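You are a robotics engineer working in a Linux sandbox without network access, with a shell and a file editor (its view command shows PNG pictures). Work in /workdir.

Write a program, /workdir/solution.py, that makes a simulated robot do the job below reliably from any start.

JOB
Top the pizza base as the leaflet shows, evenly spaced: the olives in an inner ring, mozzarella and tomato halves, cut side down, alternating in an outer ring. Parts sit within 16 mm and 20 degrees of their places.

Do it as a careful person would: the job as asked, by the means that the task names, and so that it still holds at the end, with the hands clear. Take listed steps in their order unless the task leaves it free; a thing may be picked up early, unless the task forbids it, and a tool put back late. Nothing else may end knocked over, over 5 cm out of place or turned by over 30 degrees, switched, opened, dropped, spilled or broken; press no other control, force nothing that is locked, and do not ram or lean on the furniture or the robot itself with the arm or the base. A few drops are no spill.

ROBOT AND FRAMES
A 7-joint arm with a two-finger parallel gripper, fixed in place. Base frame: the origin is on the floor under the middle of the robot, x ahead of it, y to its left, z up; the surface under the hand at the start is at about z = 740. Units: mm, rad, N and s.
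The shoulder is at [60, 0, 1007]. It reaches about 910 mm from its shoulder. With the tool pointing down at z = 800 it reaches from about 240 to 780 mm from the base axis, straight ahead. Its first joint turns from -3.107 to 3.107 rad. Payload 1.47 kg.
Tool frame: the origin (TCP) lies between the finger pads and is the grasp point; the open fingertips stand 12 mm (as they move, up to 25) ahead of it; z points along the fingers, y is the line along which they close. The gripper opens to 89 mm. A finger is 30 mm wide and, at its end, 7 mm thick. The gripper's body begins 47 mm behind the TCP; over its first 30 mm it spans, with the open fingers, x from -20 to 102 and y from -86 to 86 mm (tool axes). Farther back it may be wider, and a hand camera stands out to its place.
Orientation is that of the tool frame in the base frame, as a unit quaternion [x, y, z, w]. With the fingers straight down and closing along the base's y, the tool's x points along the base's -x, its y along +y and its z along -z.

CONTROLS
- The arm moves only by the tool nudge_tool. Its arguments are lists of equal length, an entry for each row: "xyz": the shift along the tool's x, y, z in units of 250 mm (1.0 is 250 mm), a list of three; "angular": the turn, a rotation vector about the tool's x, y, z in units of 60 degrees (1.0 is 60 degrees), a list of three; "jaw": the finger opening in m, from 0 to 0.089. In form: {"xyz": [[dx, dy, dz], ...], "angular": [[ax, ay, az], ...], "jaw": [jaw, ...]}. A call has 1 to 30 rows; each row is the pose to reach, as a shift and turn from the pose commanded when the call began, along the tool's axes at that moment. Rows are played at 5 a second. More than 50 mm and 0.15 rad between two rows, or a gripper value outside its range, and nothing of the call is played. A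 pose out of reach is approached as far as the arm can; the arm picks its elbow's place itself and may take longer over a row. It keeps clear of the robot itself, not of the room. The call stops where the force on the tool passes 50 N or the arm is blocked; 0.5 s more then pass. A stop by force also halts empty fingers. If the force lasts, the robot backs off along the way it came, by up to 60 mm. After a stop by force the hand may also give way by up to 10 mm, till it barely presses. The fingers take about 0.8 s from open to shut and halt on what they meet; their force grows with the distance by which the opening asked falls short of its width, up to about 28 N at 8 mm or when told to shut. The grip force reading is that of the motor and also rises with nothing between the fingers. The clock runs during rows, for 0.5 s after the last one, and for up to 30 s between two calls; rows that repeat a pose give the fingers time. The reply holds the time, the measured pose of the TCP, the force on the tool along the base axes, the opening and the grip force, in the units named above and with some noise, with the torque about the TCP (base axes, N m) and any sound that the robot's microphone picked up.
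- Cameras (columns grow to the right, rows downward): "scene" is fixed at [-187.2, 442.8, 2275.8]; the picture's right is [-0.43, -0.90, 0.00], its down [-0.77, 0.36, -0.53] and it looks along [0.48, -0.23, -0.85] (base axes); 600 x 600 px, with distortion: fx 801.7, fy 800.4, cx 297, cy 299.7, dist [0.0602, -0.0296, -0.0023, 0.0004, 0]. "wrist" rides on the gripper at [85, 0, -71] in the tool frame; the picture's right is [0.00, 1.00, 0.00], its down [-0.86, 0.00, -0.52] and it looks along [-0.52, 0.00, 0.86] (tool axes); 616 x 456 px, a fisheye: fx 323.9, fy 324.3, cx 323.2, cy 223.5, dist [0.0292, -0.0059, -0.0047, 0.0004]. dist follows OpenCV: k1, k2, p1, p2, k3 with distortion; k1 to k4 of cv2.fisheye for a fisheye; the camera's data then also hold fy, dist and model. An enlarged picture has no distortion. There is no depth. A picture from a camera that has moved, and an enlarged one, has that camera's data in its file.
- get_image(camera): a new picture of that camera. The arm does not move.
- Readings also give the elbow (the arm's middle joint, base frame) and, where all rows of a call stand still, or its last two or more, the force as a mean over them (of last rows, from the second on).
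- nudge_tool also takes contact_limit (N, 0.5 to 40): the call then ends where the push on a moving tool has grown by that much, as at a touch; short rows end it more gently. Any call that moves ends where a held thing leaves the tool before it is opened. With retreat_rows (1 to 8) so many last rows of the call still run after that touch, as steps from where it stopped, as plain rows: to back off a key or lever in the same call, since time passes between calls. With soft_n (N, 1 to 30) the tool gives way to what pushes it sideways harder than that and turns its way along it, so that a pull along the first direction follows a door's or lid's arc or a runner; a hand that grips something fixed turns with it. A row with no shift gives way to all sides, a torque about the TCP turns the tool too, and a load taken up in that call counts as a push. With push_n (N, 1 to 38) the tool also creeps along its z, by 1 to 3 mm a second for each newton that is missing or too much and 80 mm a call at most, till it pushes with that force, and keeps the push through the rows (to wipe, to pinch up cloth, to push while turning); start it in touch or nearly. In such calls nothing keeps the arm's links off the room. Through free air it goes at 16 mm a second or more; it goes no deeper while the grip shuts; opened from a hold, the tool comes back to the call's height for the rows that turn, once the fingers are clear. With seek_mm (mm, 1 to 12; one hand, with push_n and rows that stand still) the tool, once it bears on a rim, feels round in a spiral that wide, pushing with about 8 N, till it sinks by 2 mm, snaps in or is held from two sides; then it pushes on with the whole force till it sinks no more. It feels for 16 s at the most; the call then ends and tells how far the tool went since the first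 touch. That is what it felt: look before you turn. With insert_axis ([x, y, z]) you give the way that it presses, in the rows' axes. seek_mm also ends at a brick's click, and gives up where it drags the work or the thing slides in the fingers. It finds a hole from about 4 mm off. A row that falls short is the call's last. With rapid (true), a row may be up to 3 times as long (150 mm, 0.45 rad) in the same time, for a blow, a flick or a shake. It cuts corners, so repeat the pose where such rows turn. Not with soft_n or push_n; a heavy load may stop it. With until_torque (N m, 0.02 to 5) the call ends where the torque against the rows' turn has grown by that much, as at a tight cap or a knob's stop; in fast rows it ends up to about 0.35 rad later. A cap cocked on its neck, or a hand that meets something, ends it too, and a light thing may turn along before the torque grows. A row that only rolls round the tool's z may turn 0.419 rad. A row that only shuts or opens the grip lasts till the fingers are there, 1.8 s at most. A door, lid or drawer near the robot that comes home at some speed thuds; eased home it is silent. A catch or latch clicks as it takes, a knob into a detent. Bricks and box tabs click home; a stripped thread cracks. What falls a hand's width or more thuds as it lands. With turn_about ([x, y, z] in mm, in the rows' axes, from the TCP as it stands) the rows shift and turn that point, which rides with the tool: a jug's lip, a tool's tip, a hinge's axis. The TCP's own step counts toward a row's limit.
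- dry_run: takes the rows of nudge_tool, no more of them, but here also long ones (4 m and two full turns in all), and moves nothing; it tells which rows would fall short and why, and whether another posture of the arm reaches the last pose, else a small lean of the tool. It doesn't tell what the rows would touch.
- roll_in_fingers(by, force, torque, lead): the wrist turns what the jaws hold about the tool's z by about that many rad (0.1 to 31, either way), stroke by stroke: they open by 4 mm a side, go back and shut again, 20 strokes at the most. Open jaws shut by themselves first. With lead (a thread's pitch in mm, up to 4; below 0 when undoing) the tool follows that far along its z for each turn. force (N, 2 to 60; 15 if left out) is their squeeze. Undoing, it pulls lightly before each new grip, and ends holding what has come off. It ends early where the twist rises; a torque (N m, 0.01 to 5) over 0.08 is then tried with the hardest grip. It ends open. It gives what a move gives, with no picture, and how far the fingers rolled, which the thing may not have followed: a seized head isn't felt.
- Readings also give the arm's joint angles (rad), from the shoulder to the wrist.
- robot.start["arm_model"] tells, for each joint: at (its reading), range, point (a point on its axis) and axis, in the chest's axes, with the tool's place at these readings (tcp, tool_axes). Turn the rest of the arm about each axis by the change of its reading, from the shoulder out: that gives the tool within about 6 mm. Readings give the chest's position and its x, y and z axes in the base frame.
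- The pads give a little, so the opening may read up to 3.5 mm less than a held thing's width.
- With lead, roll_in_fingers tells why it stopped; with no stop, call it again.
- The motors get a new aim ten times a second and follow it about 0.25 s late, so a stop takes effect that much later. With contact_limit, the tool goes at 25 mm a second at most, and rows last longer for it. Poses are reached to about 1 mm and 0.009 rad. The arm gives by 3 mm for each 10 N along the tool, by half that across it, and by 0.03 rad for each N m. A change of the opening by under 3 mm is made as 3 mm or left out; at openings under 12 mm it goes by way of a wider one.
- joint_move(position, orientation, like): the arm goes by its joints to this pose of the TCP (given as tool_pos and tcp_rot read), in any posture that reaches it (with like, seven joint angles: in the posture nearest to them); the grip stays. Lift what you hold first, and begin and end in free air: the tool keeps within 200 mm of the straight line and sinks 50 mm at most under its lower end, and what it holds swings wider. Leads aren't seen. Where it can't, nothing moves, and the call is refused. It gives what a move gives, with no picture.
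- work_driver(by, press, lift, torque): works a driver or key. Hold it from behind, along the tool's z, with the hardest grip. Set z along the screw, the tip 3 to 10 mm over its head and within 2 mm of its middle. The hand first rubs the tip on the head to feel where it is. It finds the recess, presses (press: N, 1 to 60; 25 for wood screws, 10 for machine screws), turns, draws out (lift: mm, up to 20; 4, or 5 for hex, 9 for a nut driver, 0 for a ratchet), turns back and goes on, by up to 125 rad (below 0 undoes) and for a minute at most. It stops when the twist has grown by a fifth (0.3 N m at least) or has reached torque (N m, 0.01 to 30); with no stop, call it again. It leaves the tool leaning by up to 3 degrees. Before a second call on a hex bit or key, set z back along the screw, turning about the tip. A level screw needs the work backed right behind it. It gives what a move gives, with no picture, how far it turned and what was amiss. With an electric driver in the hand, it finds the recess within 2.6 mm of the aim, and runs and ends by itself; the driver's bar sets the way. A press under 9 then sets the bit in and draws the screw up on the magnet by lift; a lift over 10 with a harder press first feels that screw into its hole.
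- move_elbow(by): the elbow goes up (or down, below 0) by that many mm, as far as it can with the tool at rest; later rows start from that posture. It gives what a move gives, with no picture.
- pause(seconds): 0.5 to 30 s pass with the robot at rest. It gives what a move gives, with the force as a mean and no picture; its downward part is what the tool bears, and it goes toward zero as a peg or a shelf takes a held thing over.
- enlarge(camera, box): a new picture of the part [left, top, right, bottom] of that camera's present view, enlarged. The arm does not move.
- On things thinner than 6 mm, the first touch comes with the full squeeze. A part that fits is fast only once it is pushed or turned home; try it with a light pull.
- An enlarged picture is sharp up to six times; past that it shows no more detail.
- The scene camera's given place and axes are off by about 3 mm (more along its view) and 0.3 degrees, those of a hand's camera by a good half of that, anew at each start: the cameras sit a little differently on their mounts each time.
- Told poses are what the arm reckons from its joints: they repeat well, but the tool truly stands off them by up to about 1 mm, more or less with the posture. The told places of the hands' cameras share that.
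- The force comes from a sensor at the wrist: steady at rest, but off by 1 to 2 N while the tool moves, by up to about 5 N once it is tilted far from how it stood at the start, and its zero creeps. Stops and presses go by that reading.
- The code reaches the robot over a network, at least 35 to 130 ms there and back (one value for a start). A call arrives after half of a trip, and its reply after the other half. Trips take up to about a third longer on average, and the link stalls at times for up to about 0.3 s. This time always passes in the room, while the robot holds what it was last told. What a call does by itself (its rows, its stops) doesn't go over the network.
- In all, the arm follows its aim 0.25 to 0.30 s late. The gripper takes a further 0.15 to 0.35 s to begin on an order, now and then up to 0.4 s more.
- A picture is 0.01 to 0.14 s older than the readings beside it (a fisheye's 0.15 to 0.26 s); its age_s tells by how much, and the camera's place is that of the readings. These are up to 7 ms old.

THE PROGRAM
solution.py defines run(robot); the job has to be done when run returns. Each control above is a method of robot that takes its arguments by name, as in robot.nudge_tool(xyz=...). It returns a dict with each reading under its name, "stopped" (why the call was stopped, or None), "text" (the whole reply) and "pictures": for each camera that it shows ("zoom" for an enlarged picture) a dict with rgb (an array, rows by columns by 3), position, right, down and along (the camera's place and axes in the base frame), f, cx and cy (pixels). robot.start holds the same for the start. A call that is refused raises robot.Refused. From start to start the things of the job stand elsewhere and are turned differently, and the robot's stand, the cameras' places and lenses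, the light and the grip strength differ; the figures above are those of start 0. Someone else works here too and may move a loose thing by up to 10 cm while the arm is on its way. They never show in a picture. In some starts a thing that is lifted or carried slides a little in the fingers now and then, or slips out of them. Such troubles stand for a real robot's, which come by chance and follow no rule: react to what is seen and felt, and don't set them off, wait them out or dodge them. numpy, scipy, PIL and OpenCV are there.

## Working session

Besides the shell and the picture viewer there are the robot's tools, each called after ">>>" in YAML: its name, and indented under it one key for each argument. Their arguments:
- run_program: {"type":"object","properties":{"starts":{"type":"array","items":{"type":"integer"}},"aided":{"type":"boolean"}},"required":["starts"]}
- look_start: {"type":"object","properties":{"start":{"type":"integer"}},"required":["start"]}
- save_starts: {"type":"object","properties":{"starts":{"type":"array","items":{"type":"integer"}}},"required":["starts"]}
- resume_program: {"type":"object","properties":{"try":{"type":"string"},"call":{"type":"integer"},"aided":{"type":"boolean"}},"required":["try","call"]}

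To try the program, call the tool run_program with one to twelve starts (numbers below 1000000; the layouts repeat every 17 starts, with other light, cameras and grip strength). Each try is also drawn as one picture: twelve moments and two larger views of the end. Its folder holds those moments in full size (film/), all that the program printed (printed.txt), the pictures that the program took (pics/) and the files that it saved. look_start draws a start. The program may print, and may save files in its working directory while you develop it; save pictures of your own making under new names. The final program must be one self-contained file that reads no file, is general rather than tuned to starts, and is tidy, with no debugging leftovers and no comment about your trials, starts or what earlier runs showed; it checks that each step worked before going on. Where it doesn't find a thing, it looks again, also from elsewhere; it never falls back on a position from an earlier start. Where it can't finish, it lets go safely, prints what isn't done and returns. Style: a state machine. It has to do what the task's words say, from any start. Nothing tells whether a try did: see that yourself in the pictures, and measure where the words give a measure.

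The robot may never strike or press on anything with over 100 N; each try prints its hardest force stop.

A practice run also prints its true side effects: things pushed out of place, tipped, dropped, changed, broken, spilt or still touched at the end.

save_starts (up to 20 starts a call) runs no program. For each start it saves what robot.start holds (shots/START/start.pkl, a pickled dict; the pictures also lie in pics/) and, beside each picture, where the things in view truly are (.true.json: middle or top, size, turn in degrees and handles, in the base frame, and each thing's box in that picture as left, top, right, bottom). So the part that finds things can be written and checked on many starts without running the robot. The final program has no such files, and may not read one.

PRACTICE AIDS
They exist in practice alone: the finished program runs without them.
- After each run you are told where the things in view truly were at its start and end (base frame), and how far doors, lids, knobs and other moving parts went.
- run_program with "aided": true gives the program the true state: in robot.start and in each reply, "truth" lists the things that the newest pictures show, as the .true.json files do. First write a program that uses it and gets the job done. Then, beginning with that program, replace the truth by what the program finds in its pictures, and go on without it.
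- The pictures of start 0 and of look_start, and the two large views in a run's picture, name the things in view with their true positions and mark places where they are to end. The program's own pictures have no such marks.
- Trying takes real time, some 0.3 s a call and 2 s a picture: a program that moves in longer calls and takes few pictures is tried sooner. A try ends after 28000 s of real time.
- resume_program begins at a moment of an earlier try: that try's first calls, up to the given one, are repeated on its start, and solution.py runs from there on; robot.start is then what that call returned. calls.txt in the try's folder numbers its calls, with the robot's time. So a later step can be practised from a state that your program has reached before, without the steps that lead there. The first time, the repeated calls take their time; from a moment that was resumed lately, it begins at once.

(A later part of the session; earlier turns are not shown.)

```bash
cd /workdir && cat src/30_scene.py src/40_arm.py
```

```text
# ---------------------------------------------------------------- the pizza and its board

@dataclass
class Pizza:
    """The base: the middle of its sauce, and the heading that is the leaflet's right."""
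    pos: np.ndarray
    yaw: float = 0.0

    def place(self, kind, index):
        """Where a topping belongs, and the heading that it should have there."""
        angle = self.yaw + kind.phase + index * 2 * np.pi / PER_RING
        return self.pos + kind.ring * level(angle), angle


@dataclass
class Board:
    """The board under the pan and the trays. The leaflet stands behind it and leans away."""
    pos: np.ndarray
    back: np.ndarray
    half_depth: float
    half_length: float

    def point(self, back, left):
        return self.pos + back * self.back + left * np.cross(UP, self.back)

    def offsets(self, points):
        """How far points lie behind and to the left of its middle."""
        return (points - self.pos) @ self.back, (points - self.pos) @ np.cross(UP, self.back)

    def covers(self, points, margin=0.0):
        back, left = self.offsets(points)
        return (abs(back) < self.half_depth + margin) & (abs(left) < self.half_length + margin)

    def off_limits(self, points):
        """Whether points are near the leaflet, or so far past an end that a wall may be there."""
        back, left = self.offsets(points)
        return (back > self.half_depth + 5 + 0.35 * (points[..., 2] - COUNTER_Z)) | (abs(left) > self.half_length + 110)


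def plan_grid(centre, half, pitch):
    """A level square of points; rows run along x and columns along y."""
    steps = np.arange(-half, half + pitch / 2, pitch)
    return centre + steps[:, None, None] * [1, 0, 0] + steps[None, :, None] * [0, 1, 0]


def sauce_colour(rgb):
    red, yellow = tints(rgb)
    return red - np.maximum(yellow, 0)


def find_sauce(picture):
    """Rough middle of the pizza: the best disc of red within the arm's reach."""
    pitch = 4
    grid = plan_grid(np.array([500.0, 0.0, SAUCE_Z]), 700, pitch)
    rgb, inside = sample(picture, grid, pitch)
    red = ((sauce_colour(rgb) > 0.3) & inside).astype(np.float32)
    r = np.hypot(*np.mgrid[-36:37, -36:37]) * pitch
    disc, surround = r < SAUCE_RADIUS, (r > SAUCE_RADIUS + 8) & (r < 144)
    fill = cv2.filter2D(red, -1, disc / disc.sum() - surround / surround.sum())
    best = np.unravel_index(fill.argmax(), fill.shape)
    return grid[best] if fill[best] > 0.4 else None


def find_board(picture, near):
    pitch = 4
    grid = plan_grid(np.array([near[0], near[1], BOARD_Z]), 640, pitch)
    rgb, inside = sample(picture, grid, pitch)
    red, yellow = tints(rgb)
    green = ndimage.binary_opening((yellow - 2 * red > 0.3) & (red < -0.08) & inside)
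    labels = ndimage.label(green)[0]
    large = np.flatnonzero(np.bincount(labels.ravel())[1:] * pitch ** 2 > 6000) + 1
    if not len(large):
        return None
    middle, size, angle = cv2.minAreaRect(grid[np.isin(labels, large)][:, :2].astype(np.float32))
    back = level(np.float64(angle + (90 if size[0] > size[1] else 0)) * DEG)
    return Board(np.array([*middle, BOARD_Z]), back * np.sign(back[0]), min(size) / 2, max(size) / 2)


def sauce_rim(picture, centre):
    """Headings and radii about centre at which the sauce is seen to end."""
    angles, pitch = np.arange(360) * DEG, 0.25
    radii = SAUCE_RADIUS + np.arange(-20, 20, pitch)
    rgb, inside = sample(picture, centre + radii[None, :, None] * level(angles)[:, None], pitch)
    dough = rgb @ [-0.35, 1, -0.65] / (rgb.mean((1, 2))[:, None] + 20)     # above zero on dough, below on sauce
    rise = ndimage.gaussian_filter1d(dough, 3, 1, order=1)
    before, after = (np.roll(ndimage.uniform_filter1d(dough, 8, 1), shift, 1) for shift in (16, -12))
    rise *= (before < -0.01) & (after > 0.03) & inside & (abs(radii - SAUCE_RADIUS) < 15)
    seen = rise.max(1) > 0.006
    return angles[seen], radii[rise.argmax(1)][seen]


def robust_fit(design, values):
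    """Least squares that ignores outliers: coefficients and residuals."""
    weights = np.ones(len(values))
    for spread in (8, 4, 2, 1, 1, 0.5, 0.5):
        coefficients = np.linalg.lstsq(design * weights[:, None], values * weights, rcond=None)[0]
        residuals = values - design @ coefficients
        weights = 1 / (1 + (residuals / spread) ** 2)
    return coefficients, residuals


def sauce_waves(angles):
    return sum(size * np.cos(count * angles + phase * DEG) for count, size, phase in SAUCE_WAVES)


def fit_pizza(picture, guess):
    """The pizza's middle and heading from the whole rim of its sauce, seen from above."""
    centre = guess
    for _ in range(4):
        angles, radii = sauce_rim(picture, centre)
        if len(angles) < 120:
            return None
        design = np.column_stack([np.ones(len(angles)), level(angles)[:, :2], level(2 * angles)[:, :2]])
        centre = centre + np.append(robust_fit(design[:, :3], radii)[0][1:], 0)
    yaws = np.arange(360) * DEG
    misfit = [np.minimum(abs(robust_fit(design, radii - sauce_waves(angles - yaw))[1]), 1.5).mean() for yaw in yaws]
    return Pizza(centre, float(yaws[np.argmin(misfit)])) if min(misfit) < 0.45 else None


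def still_there(picture, pizza):
    """Whether the visible part of the sauce's rim lies where it did."""
    angles, radii = sauce_rim(picture, pizza.pos)
    return np.sum(abs(radii - SAUCE_RADIUS - sauce_waves(angles - pizza.yaw)) < 5) > max(45, 0.75 * len(angles))


class Clutter:
    """Sharp edges around a topping in a picture from above: rims, steps and neighbours."""
    HALF, PITCH = 50, 0.5

    def __init__(self, picture, part):
        grid = plan_grid(part.pos, self.HALF, self.PITCH)
        self.corner = grid[0, 0]
        bright = np.log(sample(picture, grid, self.PITCH)[0] + 12)
        sharp = np.linalg.norm(blur(bright, 1) - blur(bright, 3), axis=-1)
        own = np.zeros(sharp.shape, np.uint8)
        cv2.fillConvexPoly(own, cv2.convexHull(self.cells(part.body)[:, ::-1].astype(np.int32)), 1)
        self.map = blur(ramp(sharp, 0.03, 0.1) * (ndimage.distance_transform_edt(1 - own) > 4 / self.PITCH), 2)

    def cells(self, points):
        return np.clip(np.round((points - self.corner)[:, :2] / self.PITCH), 0, 2 * self.HALF / self.PITCH).astype(int)

    def under(self, points):
        return self.map[tuple(self.cells(points).T)].mean()


# ---------------------------------------------------------------- the arm

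SHOULDER = np.array([60.0, 0.0, 1007.0])
EASY_POSTURE = [0.0, 0.0, 0.0, 1.5, 0.0, 1.3, 0.0]
CARRY_Z = TOP_Z + 44              # the TCP travels at this height or above
LOOK_TILT = 22 * DEG              # points the hand camera nearly straight down
FINGER_HALF_WIDTH, FINGER_THICKNESS = 15.0, 7.0
WIDE_OPEN = 88.0                  # keeps the fingers out of the hand camera's view
HOLDING_FORCE = 1.0               # less than this on the fingers, and they are empty


class Interrupted(Exception):
    """A step did not go as planned."""


def finger_lead(opening):
    """How far the fingertips stand ahead of the TCP."""
    return float(np.interp(opening, (0, 20, 30, 40, 60, 89), (25, 26, 25.6, 24.8, 21.8, 12.5)))


class Pose(NamedTuple):
    """The tool points down with its camera's side toward psi, and then tips that way by tilt."""
    pos: np.ndarray
    psi: float
    tilt: float = 0.0

    @property
    def rot(self):
        c, s, ct, st = np.cos(self.psi), np.sin(self.psi), np.cos(self.tilt), np.sin(self.tilt)
        return np.array([[c * ct, s, c * st], [s * ct, -c, s * st], [st, 0.0, -ct]])

    @property
    def twist(self):
        """The last joint's turn, roughly; it can't pass through half a turn."""
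        return wrap(self.psi - heading(self.pos))

    @property
    def stretch(self):
        """Distance from the shoulder to the wrist."""
        along = self.rot[:, 2]
        flange = self.pos - 247 * along - SHOULDER
        return np.hypot(flange @ along, np.linalg.norm(np.cross(flange, along)) - 76)

    def place(self, points):
        """Points of the tool frame, in the base frame."""
        return self.pos + points @ self.rot.T

    def at(self, z):
        return self._replace(pos=at_height(self.pos, z))

    def raised(self, by):
        return self.at(self.pos[2] + by)


def line(start, end, step=45.0, turn_step=0.14):
    """Poses on the way from one to another that keep off the base and within the last joint's range."""
    psi, last_psi = (heading(pose.pos) + pose.twist for pose in (start, end))
    count = int(max(np.linalg.norm(end.pos - start.pos) / step, np.hypot(last_psi - psi, end.tilt - start.tilt) / turn_step)) + 1
    nearest = min(280, apart(start.pos, UP), apart(end.pos, UP))
    poses = []
    for share in np.arange(1, count + 1) / count:
        pos = start.pos + share * (end.pos - start.pos)
        pos[:2] *= max(1, nearest / apart(pos, UP))
        poses.append(Pose(pos, psi + share * (last_psi - psi), start.tilt + share * (end.tilt - start.tilt)))
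    return poses


class Arm:
    """The robot's controls, in terms of poses in the base frame."""

    def __init__(self, robot):
        self.robot = robot
        self.read(robot.pause(seconds=0.5))
        self.jaw = WIDE_OPEN
        self.lenses = {camera: self.picture(camera) for camera in ("scene", "wrist")}
        wrist = self.lenses["wrist"]
        self.eye = (wrist["position"] - self.pos) @ self.rot
        self.eye_axes = {axis: wrist[axis] @ self.rot for axis in ("right", "down", "along")}

    def read(self, reply):
        self.pos = np.array(reply["tool_pos"], float)
        self.rot = Rotation.from_quat(reply["tcp_rot"]).as_matrix()
        self.gap, self.squeeze = reply["finger_gap"], reply["finger_force"]
        return reply.get("stopped")

    @property
    def pose(self):
        psi = heading(self.rot[:, 1]) + np.pi / 2
        return Pose(self.pos, psi, float(np.arctan2(self.rot[:, 2] @ level(psi), -self.rot[2, 2])))

    @property
    def holding(self):
        return self.squeeze > HOLDING_FORCE

    def rows(self, poses):
        return dict(xyz=[((pose.pos - self.pos) @ self.rot / 250).tolist() for pose in poses],
                    angular=[(Rotation.from_matrix(self.rot.T @ pose.rot).as_rotvec() / (60 * DEG)).tolist() for pose in poses],
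                    jaw=[self.jaw / 1000] * len(poses))

    def follow(self, poses, **guard):
        """Go through poses; returns why the arm stopped early, if it did."""
        for first in range(0, len(poses), 22):
            stopped = self.read(self.robot.nudge_tool(**self.rows(poses[first:first + 22]), **guard))
            if stopped:
                return stopped
        return None

    def move(self, *goals, step=45.0):
        """Go through free air, in straight lines."""
        poses = [self.pose]
        for goal in goals:
            poses += line(poses[-1], goal, step)
        stopped = self.follow(poses[1:] + poses[-1:])
        if stopped or np.linalg.norm(self.pos - goals[-1].pos) > 12:
            raise Interrupted(stopped or "the arm fell short of its goal")

    def travel(self, goal, step=45.0):
        """Go to a pose, rising clear of the toppings first."""
        rise = [self.pose.at(CARRY_Z)] if self.pos[2] < CARRY_Z - 5 else []
        self.move(*rise, goal, step=step)

    def sink(self, goal, step, force):
        """Go slowly until something is felt; returns whether something was."""
        return bool(self.follow(line(self.pose, goal, step), contact_limit=force))

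    def can_visit(self, *goals):
        poses = [self.pose]
        for goal in goals:
            poses += line(poses[-1], goal, 150, 0.7)
        return "would fall short" not in self.robot.dry_run(**self.rows(poses[1:31]))

    def set_jaw(self, opening):
        self.jaw = opening
        self.read(self.robot.nudge_tool(xyz=[[0, 0, 0]] * 3, angular=[[0, 0, 0]] * 3, jaw=[opening / 1000] * 3))

    def grip(self, width):
        """Close on something soft of about this width, just firmly enough; returns whether it is held."""
        opening = width - 1.2
        for _ in range(6):
            self.set_jaw(max(opening, self.jaw if self.jaw < width else 0) + 3.2)     # smaller changes are not made
            self.set_jaw(opening)
            if self.squeeze > 6:
                opening += 1.0
            elif self.squeeze < 2:
                opening -= 0.6 if self.holding else 1.0
            else:
                break
        return self.holding

    def unwind(self):
        """Rise, and bring the joints to a posture with room to turn either way."""
        if self.pos[2] < 940:
            self.follow(line(self.pose, self.pose.at(950)))
        ready = Pose(np.array([420.0, 0.0, 980.0]), 0.0)
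        self.read(self.robot.joint_move(position=ready.pos.tolist(), like=EASY_POSTURE,
                                        orientation=Rotation.from_matrix(ready.rot).as_quat().tolist()))

    def picture(self, camera):
        return self.robot.get_image(camera=camera)["pictures"][camera]

    def enlarge(self, camera, point, half):
        """An enlarged picture of what lies within half of a point, or None if that is out of view."""
        lens = self.lenses[camera]
        if camera == "wrist":
            lens = dict(lens, position=self.pos + self.rot @ self.eye,
                        **{axis: self.rot @ v for axis, v in self.eye_axes.items()})
        middle = project(lens, point)
        reach = half * lens["f"] / np.linalg.norm(point - lens["position"])
        box = np.clip([middle - reach, middle + reach], 0, lens["rgb"].shape[1::-1]).round().astype(int)
        if min(box[1] - box[0]) < 24:
            return None
        return self.robot.enlarge(camera=camera, box=box.ravel().tolist())["pictures"]["zoom"]

    def look(self, point, half, height, back=0.0, left=0.0):
        """Bring the hand camera over a point, or beside that, and enlarge it."""
        psi = heading(point) + (np.pi / 2 if apart(point, UP) < 480 else 0)
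        eye = point + height * UP - back * level(psi) + left * level(psi + np.pi / 2)
        aim = Pose(eye, psi, LOOK_TILT)
        self.travel(aim._replace(pos=aim.place(-self.eye)))
        return self.enlarge("wrist", point, half)
```

```bash
cd /workdir && cat src/50_plan.py
```

```text
# ---------------------------------------------------------------- planning grips

TIP_GAP = 1.8                     # the fingertips stay this far above what a topping lies on
GOOD_DEPTH = 7.0                  # they need go no farther than this past its waist
LEVEL_ENOUGH = 14 * DEG           # a topping that leans less sits right
FALLS_FLAT = 42 * DEG             # let go with less lean, it settles the right way up
RESTING_LEAN = 135 * DEG          # a half rests steadily at this lean, and can be righted from it
TILT_RANGE = (-38 * DEG, 63 * DEG)                                  # with these the hand clears a bare counter
HAND_CORNERS = np.array([[102, 35, -62], [102, -35, -62], [-22, 55, -47], [-22, -55, -47], [-50, 0, -150.0]])


@dataclass
class Grip:
    """A way to take a topping."""
    part: Part
    pose: Pose
    width: float
    margin: float                 # room between each finger and the topping on the way down
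    cost: float = 0.0

    @property
    def opening(self):
        return self.width + 2 * self.margin

    def held(self, points):
        """Points of the topping, in the tool frame."""
        return (points - self.pose.pos) @ self.pose.rot

    def set_down(self, spot, psi, tilt):
        """The pose in which the hand first meets the ground with the topping over spot, and how far that then drops."""
        rot = Pose(spot, psi, tilt).rot
        part_foot = (self.held(self.part.body) @ rot[2]).min()
        foot = min(part_foot, lowest_tip(self.width, tilt))
        return Pose(at_height(spot - rot @ self.held(self.part.pos), spot[2] - foot), psi, tilt), part_foot - foot


class Plan(NamedTuple):
    """A grip, and where the topping is let go: over spot, with the hand in this pose."""
    cost: float
    grip: Grip
    spot: np.ndarray
    pose: Pose


def lowest_tip(opening, tilt):
    """Height of the lowest corner of a fingertip, from the TCP."""
    return -finger_lead(opening) * np.cos(tilt) - FINGER_HALF_WIDTH * abs(np.sin(tilt))


def footprint(pose, opening):
    """Points over the ground that the fingers need, at the height of their tips."""
    rise = 18 * np.tan(pose.tilt)
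    along = np.linspace(-FINGER_HALF_WIDTH - 1 - max(rise, 0), FINGER_HALF_WIDTH + 1 - min(rise, 0), 13)
    across = np.linspace(-1, 1, 21) * (opening / 2 + FINGER_THICKNESS + 1)
    tips = pose.place(UP * finger_lead(opening))
    return (tips + along[:, None, None] * level(pose.psi) + across[:, None] * pose.rot[:, 1]).reshape(-1, 3)


class Planner:
    """Weighs the ways to take one topping and to put it down, among the things around it."""

    def __init__(self, board, pizza, others, failures):
        self.board, self.pizza, self.failures = board, pizza, failures
        self.others = np.array([[*part.pos[:2], part.kind.radius] for part in others]).reshape(-1, 3)

    def room(self, points):
        """For each point, the distance to the nearest other topping as seen from above."""
        gaps = np.linalg.norm(points[:, None, :2] - self.others[:, :2], axis=-1) - self.others[:, 2]
        return gaps.min(1, initial=200.0)

    def pose_cost(self, pose, opening):
        """What speaks against a pose: reach, twist, the hand's body and crowded fingers."""
        corners = pose.place(HAND_CORNERS)
        crowded = self.board.covers(corners, 15) | (self.room(corners) < 40)
        if (pose.stretch > 640 or abs(pose.twist) > 152 * DEG or self.board.off_limits(corners).any()
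                or np.any(corners[:, 2] < np.where(crowded, TOP_Z + 4, COUNTER_Z + 10))):
            return np.inf
        return (max(pose.stretch - 620, 0) / 3 + abs(pose.twist) ** 2 / 3 + abs(pose.tilt) / (10 * DEG)
                + max(7 - self.room(footprint(pose, opening)).min(), 0) ** 2 / 4)

    def grips(self, part, clutter):
        """Usable grips on a topping, best first."""
        axis, body, foot = part.axes[:, 2], part.body, part.foot
        waist = part.pos + part.kind.waist * axis
        tipped = part.lean > LEVEL_ENOUGH
        psis = heading(axis) + np.arange(0, 360, 90 if part.kind.lies and not tipped else 15) * DEG
        tilts = np.array((-38, -26, -13, 0, 13, 26, 39) if tipped else (-22, -11, 0, 9, 18, 27)) * DEG
        found = []
        for psi, tilt, shift, margin in product(psis, tilts, (-8, -4, 0, 4, 8), (5.0, 3.0)):
            rot = Pose(waist, psi, tilt).rot
            skew = abs(axis @ rot[:, 1])
            if skew > 0.27 and (tipped or skew < 0.9):
                continue
            width = np.ptp(body @ rot[:, 1])
            low_corner = (FINGER_HALF_WIDTH + shift * np.sign(tilt)) * abs(np.sin(tilt))
            depth = min(GOOD_DEPTH, (waist[2] - foot - TIP_GAP - low_corner) / np.cos(tilt))
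            grip = Grip(part, Pose(waist - rot @ (shift, 0, finger_lead(width) - depth), psi, tilt), width, margin)
            if depth < 2:
                continue
            grip.cost = (self.pose_cost(grip.pose, grip.opening) + 60 * clutter.under(footprint(grip.pose, grip.opening))
                         + (GOOD_DEPTH - depth) ** 2 / 2 + (shift / 6) ** 2 + 1.5 * (5 - margin) + 8 * skew
                         + 10 * sum(apart(pose.pos, grip.pose.pos) < 25 and abs(np.sin(pose.psi - psi)) < 0.35
                                    for pose in self.failures))
            if np.isfinite(grip.cost):
                found.append(grip)
        return sorted(found, key=lambda grip: grip.cost)

    def onto_pizza(self, grip, places):
        """Plans that put a topping which sits right on one of these places."""
        part = grip.part
        for spot, outward in places:
            matching = grip.pose.psi + outward - part.yaw
            if part.kind.lies:
                choices = [(matching, 0)]
            elif part.kind.oval:
                choices = [(matching + k * np.pi / 2, 12 * (k % 2)) for k in range(4)]
            else:
                choices = [(outward + k * np.pi / 2, 0) for k in range(4)]
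            for psi, cost in choices:
                pose = grip.set_down(spot, psi, grip.pose.tilt)[0]
                opening = grip.width + 5
                over_crust = np.linalg.norm((footprint(pose, opening) - self.pizza.pos)[:, :2], axis=1).max() - SAUCE_RADIUS
                cost += self.pose_cost(pose, opening) + max(over_crust + 2, 0) + abs(pose.twist - grip.pose.twist) / 2
                if apart(part.pos, spot) > 25:
                    cost += 3
                yield Plan(grip.cost + cost, grip, spot, pose)

    def bare_spot(self):
        """A place on the counter in front of the board, and a heading, that leave room to tip the hand."""
        def rate(choice):
            spot, psi = choice
            lane = spot + np.linspace(-300, 120, 15)[:, None] * level(psi)
            return (min(self.room(lane).min(), 70) + min(self.room(spot[None])[0], 90)
                    + min(apart(spot, self.pizza.pos) - PAN_RADIUS, 60) - abs(spot[1]) / 20 + np.sin(psi))

        left = heading(self.board.back) + np.pi / 2
        return max(((at_height(self.board.point(-self.board.half_depth - 85, offset), COUNTER_Z), psi)
                    for offset in range(-240, 241, 40) for psi in (left, left - np.pi)), key=rate)

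    def onto_counter(self, grip, spot, psi):
        """Plans that put a topping on the bare counter, turned as far toward upright as the hand can."""
        axis = grip.part.axes[:, 2] @ grip.pose.rot
        for tilt in np.linspace(*TILT_RANGE, 21):
            pose, drop = grip.set_down(spot, psi, tilt)
            lean = grip.part.kind.lean(pose.rot @ axis) / DEG
            if lean < FALLS_FLAT / DEG:
                cost = lean / 4 + drop / 2
            else:
                cost = 40 + abs(lean - RESTING_LEAN / DEG) + 3 * drop
            yield Plan(grip.cost + cost + abs(tilt) / (15 * DEG), grip, spot, pose)


def best_plans(grips, complete, count=12):
    """The cheapest plans that complete(grip) offers, at most two for each grip."""
    plans = []
    for grip in grips:
        if len(plans) >= count and grip.cost > plans[count - 1].cost:
            break
        offers = sorted((plan for plan in complete(grip) if np.isfinite(plan.cost)), key=lambda plan: plan.cost)
        plans = sorted(plans + offers[:2], key=lambda plan: plan.cost)
    return plans[:count]
```

```bash
cd /workdir && cat src/60_job.py; cat my/debug.py; cat my/build.sh
```

```text
# ---------------------------------------------------------------- the job

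PARKS = (Pose(np.array([130.0, 320.0, 960.0]), 68 * DEG), Pose(np.array([130.0, -320.0, 960.0]), -68 * DEG))
MOST_PICKS, MOST_UPSETS = 70, 25


class Job:
    """The state machine. Each state is a method that returns the next one, or None at the end."""

    def __init__(self, robot):
        self.arm = Arm(robot)
        self.board = self.pizza = None
        self.loose = []           # toppings seen, but not yet checked to be in their places
        self.placed = {}          # (kind, index of the place) -> the topping checked there
        self.target = self.plan = None
        self.carrying = False
        self.reviewed = False     # no topping has been handled since the last look at the whole pizza
        self.step = STEPS[0]
        self.abandoned = set()
        self.misses = []          # sightings that came to nothing
        self.failures = []        # poses in which a grip failed
        self.height_errors = []   # felt minus seen height, for each topping taken
        self.picks = self.upsets = self.vain_looks = self.corrections = 0

    def run(self):
        state = self.begin
        while state:
            try:
                state = state()
            except (Interrupted, self.arm.robot.Refused) as trouble:
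                print(f"{state.__name__}: {trouble}")
                self.upsets += 1
                if self.upsets > MOST_UPSETS + 2:
                    break
                state = self.recover
        self.report()

    # ------------------------------------------------------------ states that look

    def begin(self):
        self.arm.unwind()
        return self.survey

    def survey(self):
        """With the arm out of the way, find the pizza, the board and the loose toppings in the scene camera."""
        self.arm.travel(PARKS[self.vain_looks % 2])
        if not self.find_pizza(self.arm.picture("scene")):
            self.vain_looks += 1
            return self.survey if self.vain_looks < 2 else self.search
        seen = []
        for left in np.array([-1, 0, 1]) * (self.board.half_length - 80):
            middle = at_height(self.board.point(-60, left), FOOD_Z)
            picture = self.arm.enlarge("scene", middle, 250)
            if picture:
                seen += spot_parts(picture, middle, 230)
        self.note_loose(seen)
        return self.review

    def search(self):
        """Sweep the hand camera over the counter for what the scene camera did not show."""
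        self.vain_looks += 1
        self.arm.jaw = WIDE_OPEN
        if not self.pizza:
            for y in (0.0, 250.0, -250.0):
                self.arm.look(np.array([560.0, y, FOOD_Z]), 150, 380)
                if self.find_pizza(self.arm.picture("wrist")):
                    break
            else:
                return self.finish
        seen = []
        for back, sweep in ((60, 1), (-150, -1)):
            for left in sweep * np.linspace(-1, 1, 5) * (self.board.half_length - 90):
                middle = at_height(self.board.point(back, left), FOOD_Z)
                seen += spot_parts(self.arm.look(middle, 140, 300, back=20), middle, 120, least=0.3)
        self.note_loose(seen)
        return self.review

    def review(self):
        """Look at the whole pizza from above: where it lies, and whether what was placed is still there."""
        rough = self.pizza.pos
        self.arm.jaw = WIDE_OPEN
        for height, back in ((310, 15), (340, 50), (280, 0)):
            picture = self.arm.look(rough, 150, height, back)
            pizza = fit_pizza(picture, rough)
            if pizza:
                break
        else:
            raise Interrupted("the pizza is not where it was")
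        self.pizza = pizza
        seen = [part for part in spot_parts(picture, pizza.pos + 10 * UP, 130, FAINT_SIGHTING) if self.on_pizza(part)]
        strays = [part for part in seen if part.score > CLEAR_SIGHTING]
        for key, part in list(self.placed.items()):
            if not (any(part.matches(other, 5) for other in seen) and self.place_of(part) == key):
                del self.placed[key]
                strays.append(Part(part.kind, part.pos, 0.0))
        self.loose = [part for part in self.loose if not self.on_pizza(part)]
        self.loose += [part for part in thin_out(strays) if self.is_news(part)]
        self.reviewed = True
        return self.choose

    def choose(self):
        """Decide which topping comes next. Strays on the pizza go first, and a step ends with a review."""
        open_steps = [kind for kind in STEPS if self.free_places(kind) and kind not in self.abandoned]
        step = open_steps[0] if open_steps else None
        if step is not self.step and not self.reviewed:
            return self.review
        self.step = step
        if not step or self.picks > MOST_PICKS:
            return self.finish
        wanted = [part for part in self.loose if self.on_pizza(part)] or [part for part in self.loose if part.kind is step]
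        if not wanted:
            self.vain_looks += 1
            if self.vain_looks > 5:
                self.abandoned.add(step)
                self.vain_looks = 0
                return self.choose
            return self.search if self.vain_looks == 3 else self.survey
        # Far toppings leave the hand the least choice, so they go while there is most choice of places.
        self.target = max(wanted, key=lambda part: apart(part.pos, SHOULDER) + 1000 * min(part.score, 0.5))
        return self.inspect

    def inspect(self):
        """Measure the target from three sides; accept it where it is, or plan to move it."""
        self.loose = [part for part in self.loose if part is not self.target]
        kind, guess = self.target.kind, self.target.pos
        top = self.arm.look(guess, 75, 150)
        seen = spot_parts(top, guess, 65, least=0.3)
        near = [part for part in seen if part.matches(self.target, 45) and not self.is_placed(part)]
        part = None
        if near:
            guess = min(near, key=lambda other: apart(other.pos, guess) - 40 * other.score).pos
            part = fit_part(kind, [top] + [self.arm.look(guess, 40, 140, 30, left) for left in (-110, 110)], guess)
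        if not part:
            self.misses.append(self.target)
            if self.on_pizza(self.target):
                self.reviewed = False
            return self.choose
        clutter = Clutter(top, part)
        part.pos = part.pos + self.height_error * UP
        self.target = part
        self.loose = [other for other in self.loose if not other.matches(part, 18)]
        key = self.place_of(part)
        if key and key not in self.placed:
            self.placed[key] = part
            self.corrections = self.vain_looks = 0
            return self.choose
        self.plan = self.make_plan(part, clutter, [other for other in seen if other.score > 0.45])
        if not self.plan:
            print(f"no way to take the {kind.name} at {part.pos.round()}")
            self.misses.append(part)
            return self.choose
        return self.pick

    # ------------------------------------------------------------ states that handle

    def pick(self):
        """Make sure that the topping is still there, feel for the ground beside it, grip it and lift it."""
        arm, grip, part = self.arm, self.plan.grip, self.target
        self.picks += 1
        self.corrections += self.on_pizza(part)
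        self.reviewed = False
        arm.jaw = grip.opening
        arm.travel(grip.pose.at(CARRY_Z))
        seen = spot_parts(arm.enlarge("wrist", part.pos, 45), part.pos, 20, FAINT_SIGHTING)
        if not any(part.matches(other, 7) for other in seen):
            print(f"the {part.kind.name} has moved")
            return self.inspect
        felt = self.feel_ground(grip.pose.at(part.foot - lowest_tip(grip.opening, grip.pose.tilt)))
        if felt is None:
            return self.retry("the fingers met something")
        arm.move(grip.pose.raised(felt))
        if not arm.grip(grip.width):
            return self.retry("the fingers closed on nothing")
        if part.lean < LEVEL_ENOUGH:
            self.height_errors.append(felt + self.height_error)
        self.carrying = True
        self.origin = arm.pose
        arm.move(arm.pose.raised(10), step=5)
        return self.carry

    def carry(self):
        """Take the topping low across the board, and check the pizza before going down on it."""
        arm, goal = self.arm, self.plan.pose
        arm.travel(goal.at(CARRY_Z), step=30)
        if not arm.holding:
            raise Interrupted(f"the {self.target.kind.name} slipped out")
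        if self.on_pizza(Part(self.target.kind, self.plan.spot)) and not still_there(arm.picture("wrist"), self.pizza):
            raise Interrupted("the pizza has moved")
        return self.put_down

    def put_down(self):
        """Set the topping down by feel and let go; it is then inspected where it has come to rest."""
        if not self.lower(self.plan.pose):
            raise Interrupted("something is in the way" if self.arm.holding else f"the {self.target.kind.name} slipped out")
        self.release()
        self.target = Part(self.target.kind, self.plan.spot + 10 * UP)
        return self.inspect

    def recover(self):
        """Put back what is still held, get clear, and start afresh from what can be seen."""
        arm = self.arm
        if self.carrying and arm.holding and self.upsets <= MOST_UPSETS + 1:
            arm.travel(self.origin.at(CARRY_Z), step=30)
            self.lower(self.origin)
        if self.carrying:
            self.release()
        self.reviewed = False
        arm.unwind()
        return self.survey if self.upsets <= MOST_UPSETS else None

    def finish(self):
        self.arm.unwind()

    # ------------------------------------------------------------ pieces of states

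    def feel_ground(self, expected):
        """Touch the ground with the fingertips: how much higher than expected it is, or None if it isn't met."""
        arm = self.arm
        doubt = 6 if self.height_errors else 8
        if arm.sink(expected.raised(doubt + 1), 2.5, 3.0) or not arm.sink(expected.raised(-doubt - 5), 0.8, 1.5):
            return None
        felt = arm.pos[2] - expected.pos[2]
        return felt if felt < doubt else None

    def lower(self, goal):
        """Lower what is held until it touches; returns whether that was at about the expected height."""
        arm = self.arm
        if arm.sink(goal.raised(9), 3.0, 3.0):
            return False
        arm.sink(goal.raised(-7), 0.8, 1.5)
        return True

    def release(self):
        self.arm.set_jaw(self.plan.grip.width + 5)
        self.carrying = False
        self.arm.move(self.arm.pose.raised(25), step=10)

    def retry(self, why):
        print(f"{self.target.kind.name}: {why}")
        self.failures.append(self.plan.grip.pose)
        self.arm.set_jaw(self.plan.grip.opening)
        self.arm.move(self.arm.pose.raised(25), step=10)
        return self.inspect

    def make_plan(self, part, clutter, neighbours):
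        """The best plan that the arm can follow: onto the pizza if the topping is ready for it, else onto the counter."""
        known = thin_out([*self.placed.values(), *neighbours])
        known += [other for other in self.loose if apart(other.pos, part.pos) > 70]
        others = [other for other in known if apart(other.pos, part.pos) > 12]
        planner = Planner(self.board, self.pizza, others, self.failures)
        grips = planner.grips(part, clutter)
        places = [self.pizza.place(part.kind, index) for index in self.free_places(part.kind)]
        places = [place for place in places if planner.room(place[0][None])[0] > part.kind.radius + 2]
        plans = []
        if part.lean < LEVEL_ENOUGH and STEPS.index(part.kind) <= STEPS.index(self.step):
            plans = best_plans(grips, lambda grip: planner.onto_pizza(grip, places))
        spot = planner.bare_spot()
        for offers in (lambda: plans, lambda: best_plans(grips, lambda grip: planner.onto_counter(grip, *spot))):
            for plan in offers():
                if self.arm.can_visit(plan.grip.pose.at(CARRY_Z), plan.grip.pose, plan.pose.at(CARRY_Z), plan.pose):
                    return plan
        return None

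    # ------------------------------------------------------------ bookkeeping

    @property
    def height_error(self):
        return float(np.median(self.height_errors[-3:])) if self.height_errors else 0.0

    def find_pizza(self, picture):
        middle = find_sauce(picture)
        board = None if middle is None else find_board(picture, middle)
        if board:
            self.pizza, self.board = Pizza(middle), board
        return bool(board)

    def note_loose(self, seen):
        self.loose = [part for part in thin_out(seen) if self.is_news(part)
                      and not self.board.off_limits(at_height(part.pos, COUNTER_Z - 40))]

    def on_pizza(self, part):
        return apart(part.pos, self.pizza.pos) < SAUCE_RADIUS + 8

    def is_placed(self, part):
        return any(apart(part.pos, other.pos) < 12 for other in self.placed.values())

    def is_news(self, part):
        return not self.is_placed(part) and sum(part.matches(miss, 15) for miss in self.misses) < 3

    def free_places(self, kind):
        return [index for index in range(PER_RING) if (kind, index) not in self.placed]

    def place_of(self, part):
        """The place in which a measured topping sits right, if any. Near misses count once correcting has not helped."""
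        shift, angle = (8, 12 * DEG) if self.corrections < 2 or self.is_placed(part) else (12, 16 * DEG)
        if self.is_placed(part):
            shift, angle = 13, 17 * DEG
        for index in range(PER_RING):
            spot, outward = self.pizza.place(part.kind, index)
            if apart(part.pos, spot) < shift and part.lean < angle + 2 * DEG and (
                    not part.kind.lies or abs(wrap(part.yaw - outward)) < angle):
                return part.kind, index
        return None

    def report(self):
        missing = [f"{len(self.free_places(kind))} x {kind.name}" for kind in STEPS if self.free_places(kind)]
        print("Not done: " + ", ".join(missing) + " not in place." if missing else "The pizza is topped.")


def run(robot):
    Job(robot).run()


# ==== development only
import time as _time, pickle as _pickle
_orig_run = run
class _Spy:
    def __init__(s, robot): s.r = robot; s.Refused = robot.Refused; s.start = robot.start; s.truth = robot.start.get('truth'); s.t = 0; s.n = 0; s.zooms = []
    def __getattr__(s, name):
        f = getattr(s.r, name)
        def call(**kw):
            r = f(**kw); s.n += 1
            if r.get('truth'): s.truth = r['truth']
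            s.t = r.get('time_s', s.t)
            if name == 'nudge_tool' and ('contact_limit' in kw or not np.any(kw['xyz']) or r['stopped']):
                print('      #%d t=%.1f rows %d lim %s z=%.1f F=%s jaw %.1f gap %.1f sq %.1f %s' % (s.n, s.t, len(kw['jaw']), kw.get('contact_limit'), r['tool_pos'][2], r['ft_force'], kw['jaw'][-1] * 1000, r['finger_gap'], r['finger_force'], (r['stopped'] or '')[:110]))
            if name == 'dry_run' and 'would fall short' in r: print('      dry', r['text'][:300].replace('\n', ' | '))
            if 'sound' in r.get('text', '') or 'heard' in r.get('text', ''): print('      SOUND', [l for l in r['text'].split('\n') if 'sound' in l or 'heard' in l])
            if 'joint angles' in r: s.q = r['joint angles']
            return r
        return call
def _near(part):
    T = [t for t in (_spy.truth or []) if part.kind.name.split()[0] in t['name']]
    if not T: return ''
    t = min(T, key=lambda t: apart(t.get('centre', t.get('middle')), part.pos)); c = np.array(t.get('centre', t.get('middle')))
    return 'err %s tilt %s yaw %s' % ((part.pos - c).round(1), t.get('tilt'), t['yaw']) if apart(c, part.pos) < 25 else ''
_fit = fit_part
_fits = []
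def fit_part(kind, pictures, guess):
    p = _fit(kind, pictures, guess)
    print('    fit', kind.name, None if p is None else '%s sc %.2f lean %.0f yaw %.0f foot %.1f %s' % (p.pos.round(1), p.score, p.lean / DEG, p.yaw / DEG, p.foot, _near(p)))
    if p is None or p.score < 0.6 or p.lean > 12 * DEG: _pickle.dump((kind.name, pictures, guess), open('fit_%d.pkl' % _spy.n, 'wb'))
    return p
def _trace(name):
    f = getattr(Job, name)
    def state(self):
        print('[%s] #%d t=%.0f real=%.0f' % (name, _spy.n, _spy.t, _time.time() - _t0), ('%s %s' % (self.target.kind.name, self.target.pos.round())) if name == 'inspect' else '')
        if name == 'pick':
            p = self.plan; g = p.grip
            print('    plan %.1f grip %.1f psi %.0f tilt %.0f w %.1f m %.0f held %s stretch %.0f -> %s psi %.0f tilt %.0f z %.1f' % (p.cost, g.cost, wrap(g.pose.psi) / DEG, g.pose.tilt / DEG, g.width, g.margin, g.held(g.part.pos).round(1), g.pose.stretch, p.spot.round(), wrap(p.pose.psi) / DEG, p.pose.tilt / DEG, p.pose.pos[2]))
        out = f(self)
        if name in ('survey', 'review', 'search'): print('    pizza', self.pizza and (self.pizza.pos.round(1), round(wrap(self.pizza.yaw) / DEG)), 'placed', len(self.placed), 'loose', [(p.kind.name[0], int(p.pos[0]), int(p.pos[1]), int(p.score * 100)) for p in self.loose])
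        if name in ('pick', 'carry'): print('    errs', np.round(self.height_errors[-1:], 1), 'sq', self.arm.squeeze, 'q', _spy.q)
        return out
    state.__name__ = name
    setattr(Job, name, state)
for _n in 'survey search review inspect pick carry put_down recover finish'.split(): _trace(_n)
def run(robot):
    global _spy, _t0
    _t0 = _time.time(); _spy = _Spy(robot)
    _orig_run(_spy)
#!/bin/bash
cd /workdir; cat src/*.py > solution.py
[ "$1" = dbg ] && cat my/debug.py >> solution.py
python3 -c "import solution" && wc -l solution.py
```

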